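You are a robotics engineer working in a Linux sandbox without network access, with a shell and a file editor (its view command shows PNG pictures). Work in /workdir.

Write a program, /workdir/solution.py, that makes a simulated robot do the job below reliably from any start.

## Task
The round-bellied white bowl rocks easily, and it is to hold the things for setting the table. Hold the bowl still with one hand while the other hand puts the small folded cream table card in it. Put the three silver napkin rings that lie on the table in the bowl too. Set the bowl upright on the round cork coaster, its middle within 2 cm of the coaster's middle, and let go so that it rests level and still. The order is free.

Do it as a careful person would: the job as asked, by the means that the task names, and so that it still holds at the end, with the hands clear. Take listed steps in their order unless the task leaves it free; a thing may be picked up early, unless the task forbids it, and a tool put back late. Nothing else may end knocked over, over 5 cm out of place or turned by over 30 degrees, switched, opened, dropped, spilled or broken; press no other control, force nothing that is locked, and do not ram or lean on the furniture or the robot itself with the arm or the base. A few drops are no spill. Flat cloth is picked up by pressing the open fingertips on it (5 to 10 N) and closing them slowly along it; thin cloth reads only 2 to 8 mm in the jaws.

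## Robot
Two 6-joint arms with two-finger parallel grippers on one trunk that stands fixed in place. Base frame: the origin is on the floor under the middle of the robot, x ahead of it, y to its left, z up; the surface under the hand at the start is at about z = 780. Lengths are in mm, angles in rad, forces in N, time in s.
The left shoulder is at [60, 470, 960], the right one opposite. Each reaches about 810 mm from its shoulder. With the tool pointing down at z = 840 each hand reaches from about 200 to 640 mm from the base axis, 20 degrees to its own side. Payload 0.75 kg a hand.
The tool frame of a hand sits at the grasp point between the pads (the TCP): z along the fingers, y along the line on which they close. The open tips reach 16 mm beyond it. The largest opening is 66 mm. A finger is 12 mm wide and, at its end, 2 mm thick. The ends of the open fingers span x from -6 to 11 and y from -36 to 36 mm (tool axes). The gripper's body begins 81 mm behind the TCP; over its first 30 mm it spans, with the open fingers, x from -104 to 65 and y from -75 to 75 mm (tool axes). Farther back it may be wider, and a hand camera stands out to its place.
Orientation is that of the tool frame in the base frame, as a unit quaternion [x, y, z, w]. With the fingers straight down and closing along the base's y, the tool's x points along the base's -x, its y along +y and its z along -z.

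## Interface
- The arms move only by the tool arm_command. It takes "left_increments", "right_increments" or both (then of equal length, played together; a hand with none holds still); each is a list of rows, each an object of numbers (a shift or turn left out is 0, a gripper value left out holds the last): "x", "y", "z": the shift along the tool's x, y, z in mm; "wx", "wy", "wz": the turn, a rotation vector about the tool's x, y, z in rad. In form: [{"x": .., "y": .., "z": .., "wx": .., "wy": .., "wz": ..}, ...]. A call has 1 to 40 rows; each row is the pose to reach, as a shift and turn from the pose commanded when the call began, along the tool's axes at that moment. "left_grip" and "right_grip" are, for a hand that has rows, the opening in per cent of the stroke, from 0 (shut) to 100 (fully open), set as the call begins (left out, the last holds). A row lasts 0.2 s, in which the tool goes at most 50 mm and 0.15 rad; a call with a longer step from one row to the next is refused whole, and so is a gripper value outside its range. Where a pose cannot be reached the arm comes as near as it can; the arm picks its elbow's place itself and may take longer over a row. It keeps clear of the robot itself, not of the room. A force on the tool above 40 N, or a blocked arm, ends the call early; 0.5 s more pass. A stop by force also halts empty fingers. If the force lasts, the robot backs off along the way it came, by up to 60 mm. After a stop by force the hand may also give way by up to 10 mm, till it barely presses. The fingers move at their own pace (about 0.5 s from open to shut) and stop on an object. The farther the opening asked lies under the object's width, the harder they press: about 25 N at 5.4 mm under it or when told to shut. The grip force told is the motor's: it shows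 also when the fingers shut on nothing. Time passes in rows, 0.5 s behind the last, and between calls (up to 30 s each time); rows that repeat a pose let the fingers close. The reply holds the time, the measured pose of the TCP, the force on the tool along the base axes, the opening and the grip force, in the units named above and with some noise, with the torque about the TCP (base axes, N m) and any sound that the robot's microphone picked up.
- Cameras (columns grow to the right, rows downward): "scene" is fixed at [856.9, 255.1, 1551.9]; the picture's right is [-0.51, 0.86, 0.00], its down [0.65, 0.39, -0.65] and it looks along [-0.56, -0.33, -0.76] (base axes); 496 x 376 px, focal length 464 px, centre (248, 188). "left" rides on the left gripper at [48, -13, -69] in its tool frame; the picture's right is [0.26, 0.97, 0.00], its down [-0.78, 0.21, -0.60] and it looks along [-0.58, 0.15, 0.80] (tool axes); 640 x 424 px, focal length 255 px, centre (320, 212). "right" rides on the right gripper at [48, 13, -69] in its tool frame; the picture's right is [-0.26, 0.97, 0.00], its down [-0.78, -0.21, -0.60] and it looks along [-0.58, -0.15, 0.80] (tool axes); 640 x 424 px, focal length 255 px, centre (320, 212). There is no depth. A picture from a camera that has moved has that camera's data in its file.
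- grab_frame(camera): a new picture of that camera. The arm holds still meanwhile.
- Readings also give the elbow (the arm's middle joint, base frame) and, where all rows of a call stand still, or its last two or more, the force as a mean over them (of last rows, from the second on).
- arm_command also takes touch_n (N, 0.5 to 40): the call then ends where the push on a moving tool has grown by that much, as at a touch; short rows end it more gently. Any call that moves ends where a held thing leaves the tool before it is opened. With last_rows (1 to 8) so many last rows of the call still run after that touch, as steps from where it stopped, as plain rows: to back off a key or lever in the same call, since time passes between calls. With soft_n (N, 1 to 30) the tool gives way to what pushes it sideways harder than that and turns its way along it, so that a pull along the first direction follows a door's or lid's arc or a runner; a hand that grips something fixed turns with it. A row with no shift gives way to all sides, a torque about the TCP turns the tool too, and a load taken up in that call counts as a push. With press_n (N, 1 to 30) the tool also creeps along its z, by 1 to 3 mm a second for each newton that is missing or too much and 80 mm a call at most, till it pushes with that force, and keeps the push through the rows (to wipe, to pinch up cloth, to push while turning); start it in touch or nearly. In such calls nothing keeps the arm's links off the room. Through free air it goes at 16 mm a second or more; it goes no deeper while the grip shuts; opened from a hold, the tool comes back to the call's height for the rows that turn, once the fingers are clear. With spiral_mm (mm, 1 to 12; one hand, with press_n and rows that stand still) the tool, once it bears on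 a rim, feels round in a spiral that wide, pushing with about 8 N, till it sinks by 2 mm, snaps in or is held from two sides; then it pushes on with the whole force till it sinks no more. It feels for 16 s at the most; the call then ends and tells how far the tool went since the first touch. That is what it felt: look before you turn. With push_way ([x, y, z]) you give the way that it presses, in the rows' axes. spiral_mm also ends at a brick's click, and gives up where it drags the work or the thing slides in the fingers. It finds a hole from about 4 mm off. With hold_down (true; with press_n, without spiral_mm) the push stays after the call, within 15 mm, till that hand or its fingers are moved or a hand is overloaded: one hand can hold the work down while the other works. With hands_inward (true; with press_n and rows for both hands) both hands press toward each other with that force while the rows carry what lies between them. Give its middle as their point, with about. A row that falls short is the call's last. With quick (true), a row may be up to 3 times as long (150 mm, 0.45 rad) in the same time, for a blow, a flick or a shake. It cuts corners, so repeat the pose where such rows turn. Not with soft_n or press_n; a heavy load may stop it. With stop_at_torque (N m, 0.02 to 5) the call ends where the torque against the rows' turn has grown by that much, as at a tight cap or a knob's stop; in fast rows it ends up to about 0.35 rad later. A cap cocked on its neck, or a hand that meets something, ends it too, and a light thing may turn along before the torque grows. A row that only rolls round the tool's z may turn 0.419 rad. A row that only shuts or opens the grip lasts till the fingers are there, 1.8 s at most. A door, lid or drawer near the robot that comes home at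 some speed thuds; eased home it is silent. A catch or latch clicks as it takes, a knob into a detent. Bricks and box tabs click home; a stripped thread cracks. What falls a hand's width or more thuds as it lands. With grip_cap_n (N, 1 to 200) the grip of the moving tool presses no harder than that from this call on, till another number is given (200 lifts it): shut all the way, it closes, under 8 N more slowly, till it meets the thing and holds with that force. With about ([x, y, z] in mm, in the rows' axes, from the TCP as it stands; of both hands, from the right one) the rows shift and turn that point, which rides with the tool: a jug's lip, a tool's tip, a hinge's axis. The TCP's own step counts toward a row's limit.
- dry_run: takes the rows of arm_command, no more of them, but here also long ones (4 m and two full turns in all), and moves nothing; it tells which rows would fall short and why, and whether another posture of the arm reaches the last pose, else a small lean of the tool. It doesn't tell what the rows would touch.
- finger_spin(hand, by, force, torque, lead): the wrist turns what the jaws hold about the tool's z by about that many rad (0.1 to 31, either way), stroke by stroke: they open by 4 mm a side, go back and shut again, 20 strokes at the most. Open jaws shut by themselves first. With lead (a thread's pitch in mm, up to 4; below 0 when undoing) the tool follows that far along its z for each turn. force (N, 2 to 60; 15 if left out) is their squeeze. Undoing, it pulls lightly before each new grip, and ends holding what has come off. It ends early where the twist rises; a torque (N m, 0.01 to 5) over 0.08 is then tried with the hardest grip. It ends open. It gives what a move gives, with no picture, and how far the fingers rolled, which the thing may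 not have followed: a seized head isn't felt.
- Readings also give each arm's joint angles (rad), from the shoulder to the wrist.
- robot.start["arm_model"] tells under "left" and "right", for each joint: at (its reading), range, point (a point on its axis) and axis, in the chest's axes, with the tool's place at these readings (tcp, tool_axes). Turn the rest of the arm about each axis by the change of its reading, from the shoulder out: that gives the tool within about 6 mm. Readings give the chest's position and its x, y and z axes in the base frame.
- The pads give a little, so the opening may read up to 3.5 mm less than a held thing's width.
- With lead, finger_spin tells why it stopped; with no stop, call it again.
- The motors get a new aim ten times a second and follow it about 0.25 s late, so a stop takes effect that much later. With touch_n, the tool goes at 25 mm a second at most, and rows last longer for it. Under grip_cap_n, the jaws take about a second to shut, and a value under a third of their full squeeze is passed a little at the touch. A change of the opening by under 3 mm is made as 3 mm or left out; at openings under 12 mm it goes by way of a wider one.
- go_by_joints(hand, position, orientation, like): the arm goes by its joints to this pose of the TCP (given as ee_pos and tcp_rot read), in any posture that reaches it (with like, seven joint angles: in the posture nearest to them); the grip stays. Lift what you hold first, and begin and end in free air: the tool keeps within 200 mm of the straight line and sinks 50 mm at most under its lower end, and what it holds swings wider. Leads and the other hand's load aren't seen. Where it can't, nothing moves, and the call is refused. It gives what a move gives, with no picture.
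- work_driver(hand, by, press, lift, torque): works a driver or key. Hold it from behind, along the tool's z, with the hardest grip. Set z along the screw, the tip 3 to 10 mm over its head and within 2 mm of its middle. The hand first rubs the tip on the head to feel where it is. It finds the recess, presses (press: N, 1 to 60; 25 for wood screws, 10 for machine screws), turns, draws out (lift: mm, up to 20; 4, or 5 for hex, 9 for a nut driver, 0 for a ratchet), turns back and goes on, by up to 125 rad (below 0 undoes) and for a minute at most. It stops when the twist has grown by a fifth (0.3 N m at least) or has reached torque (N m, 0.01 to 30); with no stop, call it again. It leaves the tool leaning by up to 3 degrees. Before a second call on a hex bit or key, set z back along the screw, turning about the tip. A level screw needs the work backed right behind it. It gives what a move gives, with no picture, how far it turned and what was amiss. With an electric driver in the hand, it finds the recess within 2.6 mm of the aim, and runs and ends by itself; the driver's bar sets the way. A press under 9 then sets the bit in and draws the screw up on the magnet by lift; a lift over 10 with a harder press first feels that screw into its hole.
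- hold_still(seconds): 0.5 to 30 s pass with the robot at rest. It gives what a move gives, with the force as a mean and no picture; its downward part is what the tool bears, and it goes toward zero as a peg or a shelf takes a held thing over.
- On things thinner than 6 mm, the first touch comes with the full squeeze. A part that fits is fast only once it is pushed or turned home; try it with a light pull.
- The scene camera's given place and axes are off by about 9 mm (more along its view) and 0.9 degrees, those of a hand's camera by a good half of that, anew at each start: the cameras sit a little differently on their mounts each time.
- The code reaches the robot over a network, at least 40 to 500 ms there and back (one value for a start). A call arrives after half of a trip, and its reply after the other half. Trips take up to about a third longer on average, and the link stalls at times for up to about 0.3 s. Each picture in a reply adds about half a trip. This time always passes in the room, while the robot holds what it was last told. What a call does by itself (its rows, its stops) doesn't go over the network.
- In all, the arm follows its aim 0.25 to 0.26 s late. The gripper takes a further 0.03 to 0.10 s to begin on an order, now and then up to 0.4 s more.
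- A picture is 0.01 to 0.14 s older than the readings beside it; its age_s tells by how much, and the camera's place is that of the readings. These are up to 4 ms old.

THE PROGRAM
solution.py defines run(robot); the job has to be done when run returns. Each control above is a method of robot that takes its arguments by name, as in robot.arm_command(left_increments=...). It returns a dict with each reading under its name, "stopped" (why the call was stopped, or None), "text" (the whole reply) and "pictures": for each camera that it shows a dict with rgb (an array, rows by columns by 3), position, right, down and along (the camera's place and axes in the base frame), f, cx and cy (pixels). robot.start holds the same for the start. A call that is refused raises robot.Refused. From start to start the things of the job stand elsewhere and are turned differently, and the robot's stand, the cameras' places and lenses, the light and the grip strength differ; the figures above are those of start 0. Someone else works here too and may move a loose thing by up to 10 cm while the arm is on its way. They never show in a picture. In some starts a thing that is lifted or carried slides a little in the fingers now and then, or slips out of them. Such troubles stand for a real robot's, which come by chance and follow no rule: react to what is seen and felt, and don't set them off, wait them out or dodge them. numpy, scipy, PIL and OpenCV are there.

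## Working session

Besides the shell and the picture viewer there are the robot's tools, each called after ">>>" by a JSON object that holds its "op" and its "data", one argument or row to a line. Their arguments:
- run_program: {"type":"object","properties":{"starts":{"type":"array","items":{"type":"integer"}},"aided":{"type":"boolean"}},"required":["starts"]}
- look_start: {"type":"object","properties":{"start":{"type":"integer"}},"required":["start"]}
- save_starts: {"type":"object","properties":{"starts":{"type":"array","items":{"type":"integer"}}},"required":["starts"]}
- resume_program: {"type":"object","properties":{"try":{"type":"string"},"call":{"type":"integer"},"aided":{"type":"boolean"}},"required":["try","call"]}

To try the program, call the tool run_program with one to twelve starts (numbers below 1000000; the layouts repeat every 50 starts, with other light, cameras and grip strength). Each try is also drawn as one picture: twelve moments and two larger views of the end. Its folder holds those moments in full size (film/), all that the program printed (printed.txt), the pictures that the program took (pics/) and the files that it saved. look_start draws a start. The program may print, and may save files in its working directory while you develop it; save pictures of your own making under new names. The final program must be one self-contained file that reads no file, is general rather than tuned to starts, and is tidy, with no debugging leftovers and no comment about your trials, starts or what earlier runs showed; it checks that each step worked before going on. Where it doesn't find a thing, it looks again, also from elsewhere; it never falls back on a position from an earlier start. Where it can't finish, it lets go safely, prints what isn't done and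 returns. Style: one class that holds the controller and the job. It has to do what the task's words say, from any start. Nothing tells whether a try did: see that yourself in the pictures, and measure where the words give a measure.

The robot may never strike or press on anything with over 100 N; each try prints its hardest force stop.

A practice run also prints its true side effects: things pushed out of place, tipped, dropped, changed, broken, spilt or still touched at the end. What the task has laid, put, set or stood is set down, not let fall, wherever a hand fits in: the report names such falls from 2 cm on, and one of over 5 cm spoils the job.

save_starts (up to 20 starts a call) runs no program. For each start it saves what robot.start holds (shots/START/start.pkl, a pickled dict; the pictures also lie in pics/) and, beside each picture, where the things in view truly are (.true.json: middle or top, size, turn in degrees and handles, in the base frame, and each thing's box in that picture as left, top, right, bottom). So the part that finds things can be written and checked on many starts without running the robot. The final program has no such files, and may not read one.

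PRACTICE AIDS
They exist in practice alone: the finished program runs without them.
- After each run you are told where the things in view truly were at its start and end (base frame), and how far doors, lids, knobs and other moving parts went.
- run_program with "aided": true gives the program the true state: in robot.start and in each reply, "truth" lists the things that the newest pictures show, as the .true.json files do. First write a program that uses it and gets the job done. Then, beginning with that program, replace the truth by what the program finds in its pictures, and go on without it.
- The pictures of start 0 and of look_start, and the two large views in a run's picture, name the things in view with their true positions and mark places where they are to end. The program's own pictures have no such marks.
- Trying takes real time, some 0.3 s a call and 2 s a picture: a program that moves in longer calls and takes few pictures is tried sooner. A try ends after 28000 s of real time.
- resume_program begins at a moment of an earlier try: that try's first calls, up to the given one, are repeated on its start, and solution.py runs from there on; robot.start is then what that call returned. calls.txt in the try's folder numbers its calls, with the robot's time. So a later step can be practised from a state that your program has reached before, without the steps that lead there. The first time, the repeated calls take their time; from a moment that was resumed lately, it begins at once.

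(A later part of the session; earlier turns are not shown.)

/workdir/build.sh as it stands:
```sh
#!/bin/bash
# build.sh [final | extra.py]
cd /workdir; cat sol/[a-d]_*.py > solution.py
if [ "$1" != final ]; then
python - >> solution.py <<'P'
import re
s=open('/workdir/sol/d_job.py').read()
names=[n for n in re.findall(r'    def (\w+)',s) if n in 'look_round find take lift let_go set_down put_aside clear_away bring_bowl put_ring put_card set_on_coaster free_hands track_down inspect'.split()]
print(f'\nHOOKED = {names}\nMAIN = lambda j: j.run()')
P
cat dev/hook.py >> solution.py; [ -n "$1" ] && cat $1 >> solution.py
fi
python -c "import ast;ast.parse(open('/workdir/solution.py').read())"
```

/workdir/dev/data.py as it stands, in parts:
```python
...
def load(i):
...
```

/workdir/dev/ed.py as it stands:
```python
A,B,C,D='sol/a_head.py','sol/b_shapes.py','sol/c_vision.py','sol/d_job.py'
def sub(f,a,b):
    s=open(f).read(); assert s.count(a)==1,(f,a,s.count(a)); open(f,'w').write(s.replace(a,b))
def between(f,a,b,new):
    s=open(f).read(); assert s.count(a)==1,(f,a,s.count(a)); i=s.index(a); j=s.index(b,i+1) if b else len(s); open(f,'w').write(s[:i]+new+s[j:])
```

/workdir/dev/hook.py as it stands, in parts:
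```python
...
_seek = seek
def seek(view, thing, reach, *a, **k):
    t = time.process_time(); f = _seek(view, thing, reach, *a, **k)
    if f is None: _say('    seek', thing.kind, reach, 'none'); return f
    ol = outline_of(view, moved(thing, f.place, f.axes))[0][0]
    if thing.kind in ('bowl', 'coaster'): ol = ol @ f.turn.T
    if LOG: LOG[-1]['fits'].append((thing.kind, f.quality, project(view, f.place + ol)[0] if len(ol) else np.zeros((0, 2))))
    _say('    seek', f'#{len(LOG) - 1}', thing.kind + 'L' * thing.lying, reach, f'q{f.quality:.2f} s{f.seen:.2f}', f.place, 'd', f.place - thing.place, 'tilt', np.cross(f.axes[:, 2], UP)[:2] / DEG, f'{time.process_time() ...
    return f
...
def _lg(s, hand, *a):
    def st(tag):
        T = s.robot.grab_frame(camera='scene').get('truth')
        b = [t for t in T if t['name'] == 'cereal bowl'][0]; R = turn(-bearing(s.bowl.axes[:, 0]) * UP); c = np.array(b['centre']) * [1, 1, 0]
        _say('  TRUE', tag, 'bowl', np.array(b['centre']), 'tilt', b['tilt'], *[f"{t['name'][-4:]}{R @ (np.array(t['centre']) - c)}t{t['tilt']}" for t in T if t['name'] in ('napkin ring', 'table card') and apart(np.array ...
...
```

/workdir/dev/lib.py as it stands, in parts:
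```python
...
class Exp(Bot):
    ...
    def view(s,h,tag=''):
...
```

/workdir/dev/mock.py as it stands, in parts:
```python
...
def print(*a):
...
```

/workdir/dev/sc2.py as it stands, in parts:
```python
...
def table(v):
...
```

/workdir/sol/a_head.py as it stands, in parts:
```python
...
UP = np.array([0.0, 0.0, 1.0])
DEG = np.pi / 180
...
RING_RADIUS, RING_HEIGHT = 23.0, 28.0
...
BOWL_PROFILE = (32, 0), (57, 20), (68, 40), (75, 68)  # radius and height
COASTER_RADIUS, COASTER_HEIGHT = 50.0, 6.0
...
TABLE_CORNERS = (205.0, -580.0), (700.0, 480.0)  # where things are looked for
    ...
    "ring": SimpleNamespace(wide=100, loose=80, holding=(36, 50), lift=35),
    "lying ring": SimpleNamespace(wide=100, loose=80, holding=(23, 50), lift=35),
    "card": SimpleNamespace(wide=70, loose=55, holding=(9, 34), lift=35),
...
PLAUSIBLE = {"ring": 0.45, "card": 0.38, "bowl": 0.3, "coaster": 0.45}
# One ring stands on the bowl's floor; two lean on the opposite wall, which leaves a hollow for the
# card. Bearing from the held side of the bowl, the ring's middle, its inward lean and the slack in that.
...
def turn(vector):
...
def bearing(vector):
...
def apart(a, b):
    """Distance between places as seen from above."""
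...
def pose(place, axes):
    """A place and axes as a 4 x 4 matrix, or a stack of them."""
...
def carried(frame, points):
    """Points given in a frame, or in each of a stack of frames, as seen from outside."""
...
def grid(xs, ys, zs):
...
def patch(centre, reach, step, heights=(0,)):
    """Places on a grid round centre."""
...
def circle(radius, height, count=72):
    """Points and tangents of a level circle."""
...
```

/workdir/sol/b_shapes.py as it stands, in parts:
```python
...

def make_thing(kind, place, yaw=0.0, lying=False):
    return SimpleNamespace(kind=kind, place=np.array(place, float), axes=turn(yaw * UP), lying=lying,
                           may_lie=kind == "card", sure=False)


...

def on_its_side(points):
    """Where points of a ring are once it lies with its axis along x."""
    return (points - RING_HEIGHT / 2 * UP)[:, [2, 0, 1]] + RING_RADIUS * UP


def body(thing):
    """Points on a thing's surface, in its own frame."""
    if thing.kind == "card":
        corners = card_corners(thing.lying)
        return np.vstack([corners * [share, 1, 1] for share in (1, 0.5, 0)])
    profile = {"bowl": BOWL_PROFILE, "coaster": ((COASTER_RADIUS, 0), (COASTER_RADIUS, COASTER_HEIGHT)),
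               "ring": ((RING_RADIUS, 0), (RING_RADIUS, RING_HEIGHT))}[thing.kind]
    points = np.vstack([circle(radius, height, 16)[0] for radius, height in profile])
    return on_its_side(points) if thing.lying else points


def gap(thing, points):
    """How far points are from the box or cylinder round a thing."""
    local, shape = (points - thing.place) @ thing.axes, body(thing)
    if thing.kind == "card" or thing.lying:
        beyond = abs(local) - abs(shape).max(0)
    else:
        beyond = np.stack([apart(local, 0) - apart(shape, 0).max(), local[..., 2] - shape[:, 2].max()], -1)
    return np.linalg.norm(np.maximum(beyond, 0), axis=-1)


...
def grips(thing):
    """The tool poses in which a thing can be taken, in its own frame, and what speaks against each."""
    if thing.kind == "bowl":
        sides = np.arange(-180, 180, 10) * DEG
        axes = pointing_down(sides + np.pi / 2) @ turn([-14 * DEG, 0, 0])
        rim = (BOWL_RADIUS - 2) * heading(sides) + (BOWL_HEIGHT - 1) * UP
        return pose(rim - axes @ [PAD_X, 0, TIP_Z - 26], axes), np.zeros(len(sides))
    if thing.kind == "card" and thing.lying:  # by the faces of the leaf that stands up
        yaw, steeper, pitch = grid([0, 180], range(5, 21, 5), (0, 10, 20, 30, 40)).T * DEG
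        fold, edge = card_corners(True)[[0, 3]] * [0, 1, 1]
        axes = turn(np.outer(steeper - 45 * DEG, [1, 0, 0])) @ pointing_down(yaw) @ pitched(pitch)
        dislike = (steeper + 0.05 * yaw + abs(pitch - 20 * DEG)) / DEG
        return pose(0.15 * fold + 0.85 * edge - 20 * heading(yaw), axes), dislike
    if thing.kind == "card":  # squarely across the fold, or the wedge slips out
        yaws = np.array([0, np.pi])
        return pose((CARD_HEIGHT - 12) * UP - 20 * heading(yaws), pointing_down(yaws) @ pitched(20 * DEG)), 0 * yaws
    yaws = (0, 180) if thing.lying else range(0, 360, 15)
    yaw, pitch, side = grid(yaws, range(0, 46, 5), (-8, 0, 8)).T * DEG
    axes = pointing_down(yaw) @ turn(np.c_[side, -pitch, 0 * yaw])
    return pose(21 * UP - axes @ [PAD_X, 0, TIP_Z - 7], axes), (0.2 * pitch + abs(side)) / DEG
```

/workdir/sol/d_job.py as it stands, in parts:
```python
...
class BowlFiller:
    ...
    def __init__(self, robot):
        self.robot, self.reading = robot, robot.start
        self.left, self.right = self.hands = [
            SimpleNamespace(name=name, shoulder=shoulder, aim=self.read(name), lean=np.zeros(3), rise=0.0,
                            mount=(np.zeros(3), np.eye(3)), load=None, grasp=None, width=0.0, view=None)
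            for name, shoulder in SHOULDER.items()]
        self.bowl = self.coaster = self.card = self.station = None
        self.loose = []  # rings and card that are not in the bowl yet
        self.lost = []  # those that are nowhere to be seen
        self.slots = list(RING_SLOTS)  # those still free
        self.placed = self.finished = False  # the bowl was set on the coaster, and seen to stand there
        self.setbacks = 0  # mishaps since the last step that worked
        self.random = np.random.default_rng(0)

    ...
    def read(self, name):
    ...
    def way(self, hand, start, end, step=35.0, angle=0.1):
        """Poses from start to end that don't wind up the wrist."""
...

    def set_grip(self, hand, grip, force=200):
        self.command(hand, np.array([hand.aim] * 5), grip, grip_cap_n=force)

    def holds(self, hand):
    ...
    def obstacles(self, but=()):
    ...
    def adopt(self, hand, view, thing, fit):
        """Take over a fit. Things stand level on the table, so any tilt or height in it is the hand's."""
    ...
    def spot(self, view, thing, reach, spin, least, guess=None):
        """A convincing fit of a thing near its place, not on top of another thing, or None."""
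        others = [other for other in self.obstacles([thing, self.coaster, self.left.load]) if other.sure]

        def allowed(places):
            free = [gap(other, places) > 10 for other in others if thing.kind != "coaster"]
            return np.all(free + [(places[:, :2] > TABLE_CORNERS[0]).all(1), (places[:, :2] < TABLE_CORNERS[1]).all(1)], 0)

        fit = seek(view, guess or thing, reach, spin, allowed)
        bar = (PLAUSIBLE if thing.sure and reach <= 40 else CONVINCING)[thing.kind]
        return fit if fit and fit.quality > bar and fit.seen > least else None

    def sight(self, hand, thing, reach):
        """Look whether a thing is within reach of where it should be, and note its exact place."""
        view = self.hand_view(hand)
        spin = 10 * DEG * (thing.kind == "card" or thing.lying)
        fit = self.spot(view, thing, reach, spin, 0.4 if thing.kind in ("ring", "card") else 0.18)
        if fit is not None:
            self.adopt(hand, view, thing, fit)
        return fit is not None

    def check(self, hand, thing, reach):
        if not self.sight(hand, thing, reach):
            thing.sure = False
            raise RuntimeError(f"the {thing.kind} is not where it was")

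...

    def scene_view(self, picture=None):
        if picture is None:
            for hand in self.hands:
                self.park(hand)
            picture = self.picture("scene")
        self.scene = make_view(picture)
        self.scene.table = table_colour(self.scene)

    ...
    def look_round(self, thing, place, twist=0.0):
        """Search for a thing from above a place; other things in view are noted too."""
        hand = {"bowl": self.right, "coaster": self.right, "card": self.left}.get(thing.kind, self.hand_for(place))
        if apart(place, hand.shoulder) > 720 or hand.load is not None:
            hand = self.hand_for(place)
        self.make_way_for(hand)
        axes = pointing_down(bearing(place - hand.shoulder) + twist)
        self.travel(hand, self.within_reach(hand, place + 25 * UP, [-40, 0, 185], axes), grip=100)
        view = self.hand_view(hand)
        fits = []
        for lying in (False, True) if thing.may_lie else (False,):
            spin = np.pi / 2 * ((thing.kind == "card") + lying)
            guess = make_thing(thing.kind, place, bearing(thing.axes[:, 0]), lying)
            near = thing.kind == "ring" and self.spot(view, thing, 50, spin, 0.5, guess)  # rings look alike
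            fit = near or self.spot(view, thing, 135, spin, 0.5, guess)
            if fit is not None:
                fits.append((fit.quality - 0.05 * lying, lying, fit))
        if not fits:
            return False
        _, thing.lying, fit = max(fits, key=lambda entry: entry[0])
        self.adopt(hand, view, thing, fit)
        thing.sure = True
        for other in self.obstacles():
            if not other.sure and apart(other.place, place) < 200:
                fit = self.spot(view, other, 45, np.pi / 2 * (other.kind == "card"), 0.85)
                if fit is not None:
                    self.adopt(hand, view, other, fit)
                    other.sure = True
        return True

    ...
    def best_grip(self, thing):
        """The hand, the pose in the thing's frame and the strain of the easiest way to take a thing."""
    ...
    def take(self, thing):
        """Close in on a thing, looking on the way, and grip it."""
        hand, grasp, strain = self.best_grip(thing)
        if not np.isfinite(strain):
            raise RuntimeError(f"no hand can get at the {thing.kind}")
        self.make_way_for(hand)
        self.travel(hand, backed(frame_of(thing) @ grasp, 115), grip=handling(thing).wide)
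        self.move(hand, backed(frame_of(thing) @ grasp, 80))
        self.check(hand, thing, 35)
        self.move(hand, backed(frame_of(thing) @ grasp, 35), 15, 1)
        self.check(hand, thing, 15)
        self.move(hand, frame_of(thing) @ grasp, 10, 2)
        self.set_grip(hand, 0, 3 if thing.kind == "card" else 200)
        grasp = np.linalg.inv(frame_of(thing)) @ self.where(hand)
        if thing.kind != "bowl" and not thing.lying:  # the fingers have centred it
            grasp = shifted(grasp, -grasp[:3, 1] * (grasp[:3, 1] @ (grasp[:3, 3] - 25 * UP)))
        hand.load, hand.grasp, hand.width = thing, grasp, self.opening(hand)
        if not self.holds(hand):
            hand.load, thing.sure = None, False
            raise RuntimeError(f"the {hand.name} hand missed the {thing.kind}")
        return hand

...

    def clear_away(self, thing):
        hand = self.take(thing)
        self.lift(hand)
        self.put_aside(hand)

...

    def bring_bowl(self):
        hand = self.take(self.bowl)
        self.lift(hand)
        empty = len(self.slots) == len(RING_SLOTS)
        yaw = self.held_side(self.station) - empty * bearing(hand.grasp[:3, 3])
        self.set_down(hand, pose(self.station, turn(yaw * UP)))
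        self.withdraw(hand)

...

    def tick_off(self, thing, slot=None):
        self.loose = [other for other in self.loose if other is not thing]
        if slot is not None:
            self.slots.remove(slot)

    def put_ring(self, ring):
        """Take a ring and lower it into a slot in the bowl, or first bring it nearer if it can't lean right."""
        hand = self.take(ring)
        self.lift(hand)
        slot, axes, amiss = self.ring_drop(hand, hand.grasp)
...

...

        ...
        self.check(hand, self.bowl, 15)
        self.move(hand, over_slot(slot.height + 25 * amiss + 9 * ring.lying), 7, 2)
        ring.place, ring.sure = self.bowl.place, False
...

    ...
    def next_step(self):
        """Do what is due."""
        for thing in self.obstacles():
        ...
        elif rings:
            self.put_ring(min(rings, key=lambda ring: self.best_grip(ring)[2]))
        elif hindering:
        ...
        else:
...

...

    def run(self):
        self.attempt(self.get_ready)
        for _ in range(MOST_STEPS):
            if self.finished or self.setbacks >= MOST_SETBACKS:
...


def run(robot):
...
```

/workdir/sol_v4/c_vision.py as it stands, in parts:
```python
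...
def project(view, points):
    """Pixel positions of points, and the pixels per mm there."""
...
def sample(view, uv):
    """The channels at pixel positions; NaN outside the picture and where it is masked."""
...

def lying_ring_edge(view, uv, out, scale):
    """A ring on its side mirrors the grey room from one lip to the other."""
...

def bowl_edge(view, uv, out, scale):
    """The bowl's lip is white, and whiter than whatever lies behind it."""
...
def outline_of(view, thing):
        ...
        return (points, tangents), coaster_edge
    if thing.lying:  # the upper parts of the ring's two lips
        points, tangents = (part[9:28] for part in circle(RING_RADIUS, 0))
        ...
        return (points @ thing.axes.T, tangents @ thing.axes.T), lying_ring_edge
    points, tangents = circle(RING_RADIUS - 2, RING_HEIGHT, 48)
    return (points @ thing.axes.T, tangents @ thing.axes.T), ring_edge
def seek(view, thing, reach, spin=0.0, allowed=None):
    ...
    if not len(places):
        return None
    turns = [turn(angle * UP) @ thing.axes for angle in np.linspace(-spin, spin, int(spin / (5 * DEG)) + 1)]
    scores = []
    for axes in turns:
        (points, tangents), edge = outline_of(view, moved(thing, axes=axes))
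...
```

```bash
cd /workdir && python - <<'P'
exec(open('dev/ed.py').read())
between(B,"def on_its_side","def body","")
between(B,'''    profile = {"bowl": BOWL_PROFILE''',"def gap",'''    profile = {"bowl": BOWL_PROFILE, "coaster": ((COASTER_RADIUS, 0), (COASTER_RADIUS, COASTER_HEIGHT)),
               "ring": ((RING_RADIUS, 0), (RING_RADIUS, 2 * RING_RADIUS if thing.lying else RING_HEIGHT))}
    return np.vstack([circle(radius, height, 16)[0] for radius, height in profile[thing.kind]])


''')
sub(B,'''    if thing.kind == "card" or thing.lying:
        beyond''','''    if thing.kind == "card":
        beyond''')
sub(B,'''    yaws = (0, 180) if thing.lying else range(0, 360, 15)
    yaw, pitch, side = grid(yaws, ''','''    yaw, pitch, side = grid(range(0, 360, 15), ''')
between(C,"def lying_ring_edge","def bowl_edge","")
between(C,"    if thing.lying:  # the upper parts","    points, tangents = circle(RING_RADIUS - 2","")
sub(C,'''def seek(view''','''def lying_ring_among(view, places):
    """A ring on its side mirrors the room, so it shows as a patch greyer than the wood all round it."""
    inner, outer = (sample(view, project(view, places[:, None] + RING_RADIUS * UP + offsets)[0]).warm
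                    for offsets in (patch(0 * UP, 20, 4), circle(38, 0, 24)[0]))
    wood = np.minimum(np.percentile(np.nan_to_num(outer), 10, axis=1, keepdims=True), view.table.warm + 0.05)
    scores = (inner < wood - 0.06).mean(1)
    best = (scores > scores.max() - 0.03) & (apart(places, places[scores.argmax()]) < RING_RADIUS)
    return SimpleNamespace(place=places[best].mean(0), axes=np.eye(3), seen=1.0, quality=scores.max())


def seek(view''')
sub(C,'''        return None
    turns = [''','''        return None
    if thing.kind == "ring" and thing.lying:
        return lying_ring_among(view, places[places[:, 2] == thing.place[2]])
    turns = [''')
sub(A,"wide=100, loose=80, holding=(23, 50)","wide=100, loose=95, holding=(23, 57)")
sub(D,'''        spin = 10 * DEG * (thing.kind == "card" or thing.lying)
''','''        spin = 10 * DEG * (thing.kind == "card")
''')
sub(D,'''np.pi / 2 * ((thing.kind == "card") + lying)''','''(np.pi if lying else np.pi / 2) * (thing.kind == "card")''')
sub(D,"fits.append((fit.quality - 0.05 * lying, lying, fit))",'''fits.append((fit.quality - lying * (0.05 if thing.kind == "card" else 0.3), lying, fit))''')
sub(D,"        return fit if fit and fit.quality > bar and fit.seen > least else None","        return fit if fit and fit.quality > bar and fit.seen > least and allowed(fit.place[None])[0] else None")
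sub(D,'''            raise RuntimeError(f"no hand can get at''','''            thing.sure = False
            raise RuntimeError(f"no hand can get at''')
sub(D,"9 * ring.lying","4 * ring.lying")
sub(D,"key=lambda ring: self.best_grip(ring)[2]))","key=lambda ring: (ring.lying, self.best_grip(ring)[2])))")
sub('dev/hook.py',"        b = [t for t in T if t['name'] == 'cereal bowl'][0]","        if not any(t['name'] == 'cereal bowl' for t in T or ()): return\n        b = [t for t in T if t['name'] == 'cereal bowl'][0]")
P
./build.sh dev/x_ring2.py
```

```text
(no output)
```

>>> {"op": "run_program", "data": {
  "starts": [51,73,60,54,66,82],
  "aided": true
}}

```text
start 51: the program ran to its end; ended at 258 s after 177 calls; force stops 0; side effects: none; picture: runs/036_start51/film.png
truly, at the start (base frame, mm): cereal bowl middle [518.0, -103.0, 814.0], turned -125.0 degrees; table card middle [351.0, 98.0, 808.0], turned -166.0 degrees; bowl top [518.0, -103.0, 788.0], turned -125.0 degrees; napkin ring middle [451.0, 77.0, 794.0], turned 135.0 degrees; napkin ring middle [455.0, 279.0, 794.0], turned -114.0 degrees; napkin ring middle [459.0, 208.0, 794.0], turned -85.0 degrees; coaster top [530.0, -354.0, 786.0], turned 175.0 degrees; coaster middle [530.0, -354.0, 783.0], turned 175.0 degrees
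truly, at the end (base frame, mm): cereal bowl middle [530.0, -358.0, 820.0], turned -145.0 degrees; table card middle [517.0, -352.0, 847.0], turned -121.0 degrees; bowl top [530.0, -358.0, 794.0], turned -145.0 degrees; napkin ring middle [564.0, -349.0, 827.0], turned 132.0 degrees; napkin ring middle [538.0, -392.0, 828.0], turned 114.0 degrees; napkin ring middle [519.0, -352.0, 808.0], turned -77.0 degrees; coaster top [530.0, -354.0, 786.0], turned 175.0 degrees; coaster middle [530.0, -354.0, 783.0], turned 175.0 degrees
truly, parts that move: lighter gas slider slides from 0 (shut) to 12 (open) mm: 0 at the start, 0 to 0 on the way, 0 at the end
[(array([451.,  77., 794.]), 135, 0), (array([423., 298., 803.]), -176, 90), (array([459., 208., 794.]), -85, 0)]

start 73: the program ran to its end; ended at 258 s after 171 calls; force stops 0; side effects: none; picture: runs/036_start73/film.png
truly, at the start (base frame, mm): cereal bowl middle [324.0, -204.0, 814.0], turned -104.0 degrees; table card middle [391.0, 147.0, 808.0], turned -113.0 degrees; bowl top [324.0, -204.0, 788.0], turned -104.0 degrees; napkin ring middle [509.0, -3.0, 794.0], turned -58.0 degrees; napkin ring middle [295.0, 198.0, 794.0], turned 21.0 degrees; napkin ring middle [486.0, 173.0, 794.0], turned 127.0 degrees; coaster top [503.0, -344.0, 786.0], turned 101.0 degrees; coaster middle [503.0, -344.0, 783.0], turned 101.0 degrees; thin coverless book middle [743.0, -139.0, 865.0], turned 0.0 degrees; glue-stained coverless book middle [741.0, -110.0, 860.0], turned 0.0 degrees; brown carved bookend middle [746.0, -273.0, 878.0], turned 0.0 degrees; tall coverless book middle [743.0, -78.0, 864.0], turned 0.0 degrees; short pale coverless book middle [743.0, -49.0, 854.0],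 turned 0.0 degrees
truly, at the end (base frame, mm): cereal bowl middle [502.0, -343.0, 820.0], turned -144.0 degrees; table card middle [489.0, -344.0, 845.0], turned -84.0 degrees; bowl top [502.0, -343.0, 794.0], turned -144.0 degrees; napkin ring middle [527.0, -316.0, 832.0], turned -94.0 degrees; napkin ring middle [526.0, -368.0, 826.0], turned 0.0 degrees; napkin ring middle [491.0, -339.0, 808.0], turned 143.0 degrees; coaster top [503.0, -344.0, 786.0], turned 101.0 degrees; coaster middle [503.0, -344.0, 783.0], turned 101.0 degrees
truly, parts that move: lighter gas slider slides from 0 (shut) to 12 (open) mm: 0 at the start, 0 to 0 on the way, 0 at the end
[(array([509.,  -3., 794.]), -58, 0), (array([303., 249., 794.]), 9, 180), (array([486., 173., 794.]), 127, 0)]
c52 Mishap: the ring is not where it was.

start 60: the program ran to its end; ended at 279 s after 173 calls; force stops 0; side effects: napkin ring on the floor; picture: runs/036_start60/film.png
truly, at the start (base frame, mm): cereal bowl middle [505.0, -23.0, 814.0], turned -96.0 degrees; table card middle [451.0, 169.0, 808.0], turned 27.0 degrees; bowl top [505.0, -23.0, 788.0], turned -96.0 degrees; napkin ring middle [571.0, 121.0, 794.0], turned -130.0 degrees; napkin ring middle [275.0, 352.0, 794.0], turned -42.0 degrees; napkin ring middle [280.0, 219.0, 794.0], turned 89.0 degrees; coaster top [502.0, -321.0, 786.0], turned 83.0 degrees; coaster middle [502.0, -321.0, 783.0], turned 83.0 degrees; dark carved bookend middle [739.0, 174.0, 878.0], turned -180.0 degrees; glue-stained coverless book middle [741.0, -60.0, 860.0], turned 0.0 degrees; tall coverless book middle [743.0, -28.0, 864.0], turned 0.0 degrees; thin coverless book middle [743.0, -89.0, 865.0], turned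 0.0 degrees; short pale coverless book middle [743.0, 1.0, 854.0], turned 0.0 degrees; medium white pumpkin middle [645.0, 465.0, 833.0], turned -172.0 degrees; short tan coverless book middle [742.0, 34.0, 853.0], turned 0.0 degrees
truly, at the end (base frame, mm): cereal bowl middle [506.0, -318.0, 820.0], turned -96.0 degrees; table card middle [498.0, -321.0, 839.0], turned -54.0 degrees; bowl top [506.0, -318.0, 794.0], turned -96.0 degrees; napkin ring middle [532.0, -296.0, 827.0], turned 96.0 degrees; napkin ring middle [494.0, -321.0, 808.0], turned 138.0 degrees; coaster top [502.0, -321.0, 786.0], turned 83.0 degrees; coaster middle [502.0, -321.0, 783.0], turned 83.0 degrees; lighter gas slider middle [589.0, -621.0, 802.0], slid to 0.0 (shut 0.0, open 12.0); green candle lighter middle [675.0, -627.0, 790.0], turned 0.0 degrees
truly, parts that move: lighter gas slider slides from 0 (shut) to 12 (open) mm: 0 at the start, 0 to 0 on the way, 0 at the end; lighter trigger slides from 0 (shut) to 9 (open) mm: -0 at the start, -0 to -0 on the way, -0 at the end
[(array([571., 121., 794.]), -130, 0), (array([671., 384.,  23.]), -171, 90), (array([280., 219., 794.]), 89, 0)]
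c173 Not done: a ring was lost from sight.

start 54: the program ran to its end; ended at 306 s after 199 calls; force stops 0; side effects: none; picture: runs/036_start54/film.png
truly, at the start (base frame, mm): cereal bowl middle [496.0, -108.0, 814.0], turned -152.0 degrees; table card middle [329.0, 149.0, 808.0], turned 178.0 degrees; bowl top [496.0, -108.0, 788.0], turned -152.0 degrees; napkin ring middle [616.0, 60.0, 794.0], turned 172.0 degrees; napkin ring middle [343.0, 271.0, 794.0], turned 176.0 degrees; napkin ring middle [431.0, 256.0, 794.0], turned -145.0 degrees; coaster top [572.0, -281.0, 786.0], turned -171.0 degrees; coaster middle [572.0, -281.0, 783.0], turned -171.0 degrees
truly, at the end (base frame, mm): cereal bowl middle [574.0, -285.0, 820.0], turned 145.0 degrees; table card middle [568.0, -275.0, 845.0], turned 34.0 degrees; bowl top [574.0, -285.0, 794.0], turned 145.0 degrees; napkin ring middle [602.0, -289.0, 822.0], turned 14.0 degrees; napkin ring middle [562.0, -317.0, 825.0], turned 126.0 degrees; napkin ring middle [575.0, -273.0, 808.0], turned 125.0 degrees; coaster top [572.0, -281.0, 786.0], turned -171.0 degrees; coaster middle [572.0, -281.0, 783.0], turned -171.0 degrees; medium white pumpkin middle [695.0, 415.0, 833.0], turned -172.0 degrees
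truly, parts that move: lighter gas slider slides from 0 (shut) to 12 (open) mm: 0 at the start, 0 to 0 on the way, 0 at the end
[(array([616.,  60., 794.]), 172, 0), (array([331., 226., 794.]), 123, 0), (array([431., 256., 794.]), -145, 0)]
[(array([616.,  60., 794.]), 172, 0), (array([331., 226., 794.]), 123, 0), (array([422., 225., 794.]), 157, 0)]
c169 Mishap: the bowl slid in the right hand.

start 66: the program ran to its end; ended at 261 s after 175 calls; force stops 0; side effects: none; picture: runs/036_start66/film.png
truly, at the start (base frame, mm): cereal bowl middle [389.0, -67.0, 814.0], turned 73.0 degrees; table card middle [462.0, 94.0, 808.0], turned 92.0 degrees; bowl top [389.0, -67.0, 788.0], turned 73.0 degrees; napkin ring middle [588.0, 137.0, 794.0], turned -14.0 degrees; napkin ring middle [375.0, 312.0, 794.0], turned 157.0 degrees; napkin ring middle [387.0, 161.0, 794.0], turned -77.0 degrees; coaster top [456.0, -401.0, 786.0], turned 66.0 degrees; coaster middle [456.0, -401.0, 783.0], turned 66.0 degrees; medium white pumpkin middle [695.0, 415.0, 833.0], turned -172.0 degrees
truly, at the end (base frame, mm): cereal bowl middle [457.0, -396.0, 820.0], turned 33.0 degrees; table card middle [441.0, -401.0, 849.0], turned 109.0 degrees; bowl top [457.0, -396.0, 794.0], turned 33.0 degrees; napkin ring middle [469.0, -366.0, 824.0], turned -90.0 degrees; napkin ring middle [481.0, -415.0, 824.0], turned -132.0 degrees; napkin ring middle [440.0, -399.0, 815.0], turned -38.0 degrees; coaster top [456.0, -401.0, 786.0], turned 66.0 degrees; coaster middle [456.0, -401.0, 783.0], turned 66.0 degrees; medium white pumpkin middle [695.0, 415.0, 833.0], turned -172.0 degrees
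truly, parts that move: lighter gas slider slides from 0 (shut) to 12 (open) mm: 0 at the start, 0 to 0 on the way, 0 at the end; lighter trigger slides from 0 (shut) to 9 (open) mm: -0 at the start, -0 to -0 on the way, -0 at the end
[(array([588., 137., 794.]), -14, 0), (array([379., 333., 803.]), 178, 90), (array([387., 161., 794.]), -77, 0)]

start 82: the program ran to its end; ended at 274 s after 200 calls; force stops 0; side effects: none; picture: runs/036_start82/film.png
truly, at the start (base frame, mm): cereal bowl middle [452.0, -4.0, 814.0], turned 152.0 degrees; table card middle [296.0, 176.0, 808.0], turned 69.0 degrees; bowl top [452.0, -4.0, 788.0], turned 152.0 degrees; napkin ring middle [552.0, 147.0, 794.0], turned 131.0 degrees; napkin ring middle [351.0, 337.0, 794.0], turned 1.0 degrees; napkin ring middle [528.0, 233.0, 794.0], turned 68.0 degrees; coaster top [469.0, -188.0, 786.0], turned 165.0 degrees; coaster middle [469.0, -188.0, 783.0], turned 165.0 degrees
truly, at the end (base frame, mm): cereal bowl middle [469.0, -187.0, 820.0], turned 154.0 degrees; table card middle [457.0, -192.0, 845.0], turned 112.0 degrees; bowl top [469.0, -187.0, 794.0], turned 154.0 degrees; napkin ring middle [502.0, -200.0, 827.0], turned -169.0 degrees; napkin ring middle [458.0, -192.0, 808.0], turned 71.0 degrees; napkin ring middle [481.0, -154.0, 827.0], turned 108.0 degrees; coaster top [469.0, -188.0, 786.0], turned 165.0 degrees; coaster middle [469.0, -188.0, 783.0], turned 165.0 degrees; lighter gas slider middle [589.0, -571.0, 802.0], slid to 0.0 (shut 0.0, open 12.0); green candle lighter middle [675.0, -577.0, 790.0], turned 0.0 degrees
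truly, parts that move: lighter gas slider slides from 0 (shut) to 12 (open) mm: 0 at the start, 0 to 0 on the way, 0 at the end
[]
[]
c101 Mishap: the ring is not where it was.
```

```bash
cd /workdir; rm -rf sol_v4 && cp -r sol sol_v4; ./build.sh final; cat dev/mock.py; awk 'length>118{print FILENAME": "FNR": "length}' sol/*; python - <<'P'
import re
s=open('/workdir/solution.py').read()
for n in set(re.findall(r'\b[A-Z][A-Z_]{2,}\b',s))|set(re.findall(r'def (\w+)',s)):
    if len(re.findall(r'\b'+n+r'\b',s))<2: print('unused',n)
P
python -m pyflakes solution.py; wc solution.py; time python dev/mock.py "range(12)" | tail -30
```

```text
import glob,sys,time; sys.path.insert(0,'/workdir/dev')
exec(''.join(open(f).read() for f in sorted(glob.glob('/workdir/sol/[a-d]_*.py'))))
from st import things
from data import load
np.set_printoptions(precision=0,suppress=True,linewidth=200)
class Mock:
    class Refused(Exception): pass
    def __init__(s):
        s.p={'left':pose([268,110,1090],pointing_down(0.)),'right':pose([268,-110,1100],pointing_down(0.))}; s.o={'left':66,'right':66}; s.start=s.rd(); s.calls=0; s.rows=0; s.minroom=(99,''); s.maxs=0; s.minb=(9,'')
    def rd(s):
        r=dict(stopped=None,text='')
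        for h,p in s.p.items(): r[h+'_ee_pos']=p[:3,3]; r[h+'_tcp_rot']=Rotation.from_matrix(p[:3,:3]).as_quat(); r[h+'_opening']=s.o[h]
        return r
    def arm_command(s,**k):
        h='left' if 'left_increments' in k else 'right'; p0=s.p[h]; s.calls+=1; j=s.job; H=getattr(j,h); F=[]
        for r in k[h+'_increments']:
            p=p0@pose([r['x'],r['y'],r['z']],turn([r['wx'],r['wy'],r['wz']])); d=np.linalg.inv(s.p[h])@p
            assert np.linalg.norm(d[:3,3])<50 and np.linalg.norm(turn_of(d[:3,:3]))<.15; s.p[h]=p; s.rows+=1; F.append(p)
        F=np.array(F); s.maxs=max(s.maxs,j.stretch(H,F).max()); s.minb=min(s.minb,(round(float(j.bend(H,F).min()),2),j.op[:8]))
        if h+'_grip' in k: s.o[h]=k[h+'_grip']*.66 if k[h+'_grip'] else {'ring':44,'card':20,'bowl':10}[j.target.kind]
        but=[j.target]+[j.bowl]*(j.op in('put_ring','put_card'))+[j.coaster,j.bowl]*(j.op=='set_on_coaster')
        s.minroom=min(s.minroom,(round(j.room(H,F,s.o[h],but).min()),j.op))
        return s.rd()
shows_ring=shows_card=lambda *a:True
coaster_under=lambda v,b:on_table(b.place)
_p=print
def print(*a):
    if not str(a[0]).startswith('Done'): _p(*a)
class J(BowlFiller):
    target=None; op=''
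    def calibrate(s,h): return True
    def survey(s):
        t=s.t; m=lambda k,p,y=0.:make_thing(k,[*p,780],y)
        s.bowl=m('bowl',t['bowl']); s.coaster=m('coaster',t['coaster']); s.card=m('card',t['card'],t['yaw']); s.loose=[m('ring',r) for r in t['rings']]+[s.card]
        for x in s.obstacles(): x.sure=True
    def sight(s,*a,**k): return True
    def take(s,t):
        s.target=t; h,g,c=s.best_grip(t); s.ops.append(f'{t.kind[0]}{h.name[0].upper()}{c:.0f}'); return super().take(t)
for n in('clear_away','bring_bowl','put_ring','put_card','set_on_coaster','put_aside','inspect'):
    def w(n=n):
        f=getattr(BowlFiller,n)
        def g(s,*a):
            s.op=n
            if n=='put_aside': s.ops[-1]+='>'
            if n=='inspect': s.target=None
            return f(s,*a)
        setattr(J,n,g)
    w()
if __name__=='__main__':
  for i in eval(sys.argv[1]):
    r=Mock(); j=J(r); r.job=j; j.t=things(i); j.ops=[]; t0=time.time(); j.run()
    print(i,j.station[:2],' '.join(j.ops),'|',r.calls,r.minroom[0],r.minroom[1][:8],round(r.maxs),*r.minb)
sol/d_job.py: 239: 123
unused TCP
unused INTER_LINEAR
unused __init__
 1188  7277 59921 solution.py
0 [360. -20.] cL40> bR3 rL0 rL6 rL7 bR4 cL0 | 96 6 clear_aw 585 0.48 put_asid
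1 [360. -40.] bR4 rL2 rL0 rL21 bR4 cL9 | 85 24 set_on_c 589 0.62 inspect
2 [360. -20.] bR1 rL0 rL1 rL5 bR4 cL9 | 84 26 set_on_c 585 0.64 put_ring
3 [360. -20.] rR14> bR1 rR0 rL1 rL5 bR4 cL35 | 97 23 put_asid 586 0.47 put_asid
4 [360. -20.] bR2 rL0 rL0 rL11 bR4 cL8 | 84 16 set_on_c 571 0.38 put_ring
5 [360. -20.] cL3> bR0 rL0 rL6 rR8 bR4 cL0 | 98 27 put_ring 586 0.41 put_ring
6 [360. -20.] cL5> bR0 rL0 rL1 rR8 bR4 cL0 | 98 25 put_ring 571 0.56 put_asid
7 [360. -20.] cL9> bR0 rL3 rL5 rL10 bR4 cL0 | 96 21 put_asid 573 0.27 put_ring
8 [350. -40.] cL3> bR1 rL0 rL11 rR18 bR5 cL0 | 97 27 put_ring 577 0.51 put_ring
9 [360. -20.] cL7> bR0 rL0 rL11 rL29 bR4 cL0 | 97 20 put_ring 587 0.52 put_asid
10 [360. -20.] bR3 rL4 rL10 rL34 bR4 cL5 | 84 13 put_ring 584 0.63 put_ring
11 [360. -20.] cL7> bR0 rL0 rL0 rL11 bR4 cL0 | 96 25 put_ring 571 0.41 put_asid
python3.13: No module named pyflakes

real	0m9.394s
user	0m8.947s
sys	0m0.537s
```

```bash
cd /workdir && python - <<'P'
exec(open('dev/ed.py').read())
between(D,"        def allowed(places):","        fit = seek(",'''        def allowed(places):
            inside = (places[:, :2] > TABLE_CORNERS[0]) & (places[:, :2] < TABLE_CORNERS[1])
            free = [gap(other, places) > 10 for other in others if thing.kind != "coaster"]
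            return np.all([inside.all(1), *free], 0)

''')
between(D,"        fits = []\n        for lying in","        for other in self.obstacles():\n            if not other.sure and",'''        fits = []
        for lying in (False, True) if thing.may_lie else (False,):
            spin = (np.pi if lying else np.pi / 2) * (thing.kind == "card")
            guess = make_thing(thing.kind, place, bearing(thing.axes[:, 0]), lying)
            near = thing.kind == "ring" and self.spot(view, thing, 50, spin, 0.5, guess)  # rings look alike
            fit = near or self.spot(view, thing, 135, spin, 0.5, guess)
            if fit is not None:
                fits.append((fit.quality - (LYING_DOUBT[thing.kind] if lying else 0), lying, fit))
        if not fits:
            return False
        _, thing.lying, fit = max(fits, key=lambda entry: entry[0])
        self.adopt(hand, view, thing, fit)
        thing.sure = True
''')
sub(A,'''# One ring stands on''','''LYING_DOUBT = {"ring": 0.3, "card": 0.05}  # how much better than standing a thing must fit to count as lying
# One ring stands on''')
sub(B,'''def make_thing(kind, place, yaw=0.0, lying=False):
''','''def make_thing(kind, place, yaw=0.0, lying=False):
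    """A thing on the table. It is sure once a hand's camera has seen it, and may lie once it can have toppled."""
''')
sub(D,'''    def set_grip(self, hand, grip, force=200):
''','''    def set_grip(self, hand, grip, force=200):
        """Open or shut the fingers, and stand still until they are there."""
''')
sub(D,'''    def check(self, hand, thing, reach):
''','''    def check(self, hand, thing, reach):
        """Sight a thing, or give up the step."""
''')
sub(D,'''    def scene_view(self, picture=None):
''','''    def scene_view(self, picture=None):
        """Take over a picture of the scene camera, or a new one with the arms out of the way."""
''')
sub(D,'''    def bring_bowl(self):
''','''    def bring_bowl(self):
        """Move the bowl to the station."""
''')
sub(D,'''    def clear_away(self, thing):
''','''    def clear_away(self, thing):
        """Move a ring or the card out of the way of the bowl and the hands."""
''')
sub(D,'''    def tick_off(self, thing, slot=None):
''','''    def tick_off(self, thing, slot=None):
        """Strike a thing from the loose ones, and the slot that it fills from the free ones."""
''')
sub(D,'''    def run(self):
''','''    def run(self):
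        """Do the job, trying again after mishaps; end with the hands clear and tell how it went."""
''')
sub(D,'''        self.bowl = self.coaster = self.card = self.station = None
''','''        self.bowl = self.coaster = self.card = self.station = self.scene = None
''')
sub(D,'''        """Do what is due."""''','''        """Do what is due: bowl to the station, rings in, card in, bowl on the coaster."""''')
P
./build.sh final; awk 'length>120{print FILENAME": "FNR": "length}' sol/*
cat > dev/blank.py <<'P'
# real program on a fake robot whose pictures are blank / noise / frozen
import sys,pickle,time,warnings; sys.path.insert(0,'/workdir')
import numpy as np, solution as S
from scipy.spatial.transform import Rotation
st=pickle.load(open('/workdir/shots/3/start.pkl','rb'))
class R:
    class Refused(Exception): pass
    def __init__(s,mode):
        s.mode=mode; s.p={h:S.pose(st[h+'_ee_pos'],Rotation.from_quat(st[h+'_tcp_rot']).as_matrix()) for h in('left','right')}; s.p0=dict(s.p); s.n=0
        s.start={**st,'pictures':{c:s.pic(c) for c in st['pictures']}}
    def pic(s,c):
        p=dict(st['pictures'][c]); sh=np.shape(p['rgb']); m=s.mode
        if not(m=='frozen' or m=='hands' and c=='scene'): p['rgb']={'black':np.zeros(sh,np.uint8),'hands':np.zeros(sh,np.uint8),'white':np.full(sh,255,np.uint8),'noise':np.random.randint(0,255,sh,dtype=np.uint8)}[m]
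        if c!='scene':
            d=s.p[c]@np.linalg.inv(s.p0[c]); p['position']=S.carried(d,[p['position']])[0]
            for k in('right','down','along'): p[k]=d[:3,:3]@p[k]
        return p
    def grab_frame(s,camera): s.n+=1; return {'pictures':{camera:s.pic(camera)}}
    def arm_command(s,**k):
        h='left' if 'left_increments' in k else 'right'; r=k[h+'_increments'][-1]; s.n+=1
        s.p[h]=s.p[h]@S.pose([r['x'],r['y'],r['z']],S.turn([r['wx'],r['wy'],r['wz']])); o=dict(stopped=None,text='')
        for h,p in s.p.items(): o[h+'_ee_pos']=p[:3,3]; o[h+'_tcp_rot']=Rotation.from_matrix(p[:3,:3]).as_quat(); o[h+'_opening']=66
        return o
for m in sys.argv[1:]:
    t=time.time(); r=R(m); print('==',m); S.run(r); print(r.n,'calls',round(time.time()-t),'s')
P
for m in black white noise hands frozen; do (timeout 550 python dev/blank.py $m > /tmp/b_$m.txt 2>&1 &) ; done; sleep 240; for m in black white noise hands frozen; do uniq -c /tmp/b_$m.txt | tail -6 | cut -c1-200; done; nproc
```

```text
      1 == black
      8 Mishap: the bowl is nowhere to be seen.
      1 Not done: a ring is not in the bowl; a ring is not in the bowl; a ring is not in the bowl; a card is not in the bowl; the bowl was not seen on the middle of the coaster.
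      1 262 calls 152 s
      1 == white
      8 Mishap: the bowl is nowhere to be seen.
      1 Not done: a ring is not in the bowl; a ring is not in the bowl; a ring is not in the bowl; a card is not in the bowl; the bowl was not seen on the middle of the coaster.
      1 262 calls 149 s
      1 == noise
      8 Mishap: the coaster is nowhere to be seen.
      1 Not done: a ring is not in the bowl; a ring is not in the bowl; a ring is not in the bowl; a card is not in the bowl; the bowl was not seen on the middle of the coaster.
      1 354 calls 128 s
      1 == hands
      8 Mishap: the bowl is nowhere to be seen.
      1 Not done: a ring is not in the bowl; a ring is not in the bowl; a ring is not in the bowl; a card is not in the bowl; the bowl was not seen on the middle of the coaster.
      1 318 calls 159 s
      1 == frozen
      8 Mishap: the coaster is nowhere to be seen.
      1 Not done: a ring is not in the bowl; a ring is not in the bowl; a ring is not in the bowl; a card is not in the bowl; the bowl was not seen on the middle of the coaster.
      1 317 calls 130 s
2
```

```bash
cd /workdir && ./build.sh final && rm -rf sol_v4 && cp -r sol sol_v4 && md5sum solution.py; tail -5 solution.py
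```

```text
7a6cdfbc233a68ba544b4f06d7afdbbe  solution.py
        print(f"Not done: {'; '.join(undone)}." if undone else "Done: the filled bowl stands on the coaster.")


def run(robot):
    BowlFiller(robot).run()
```

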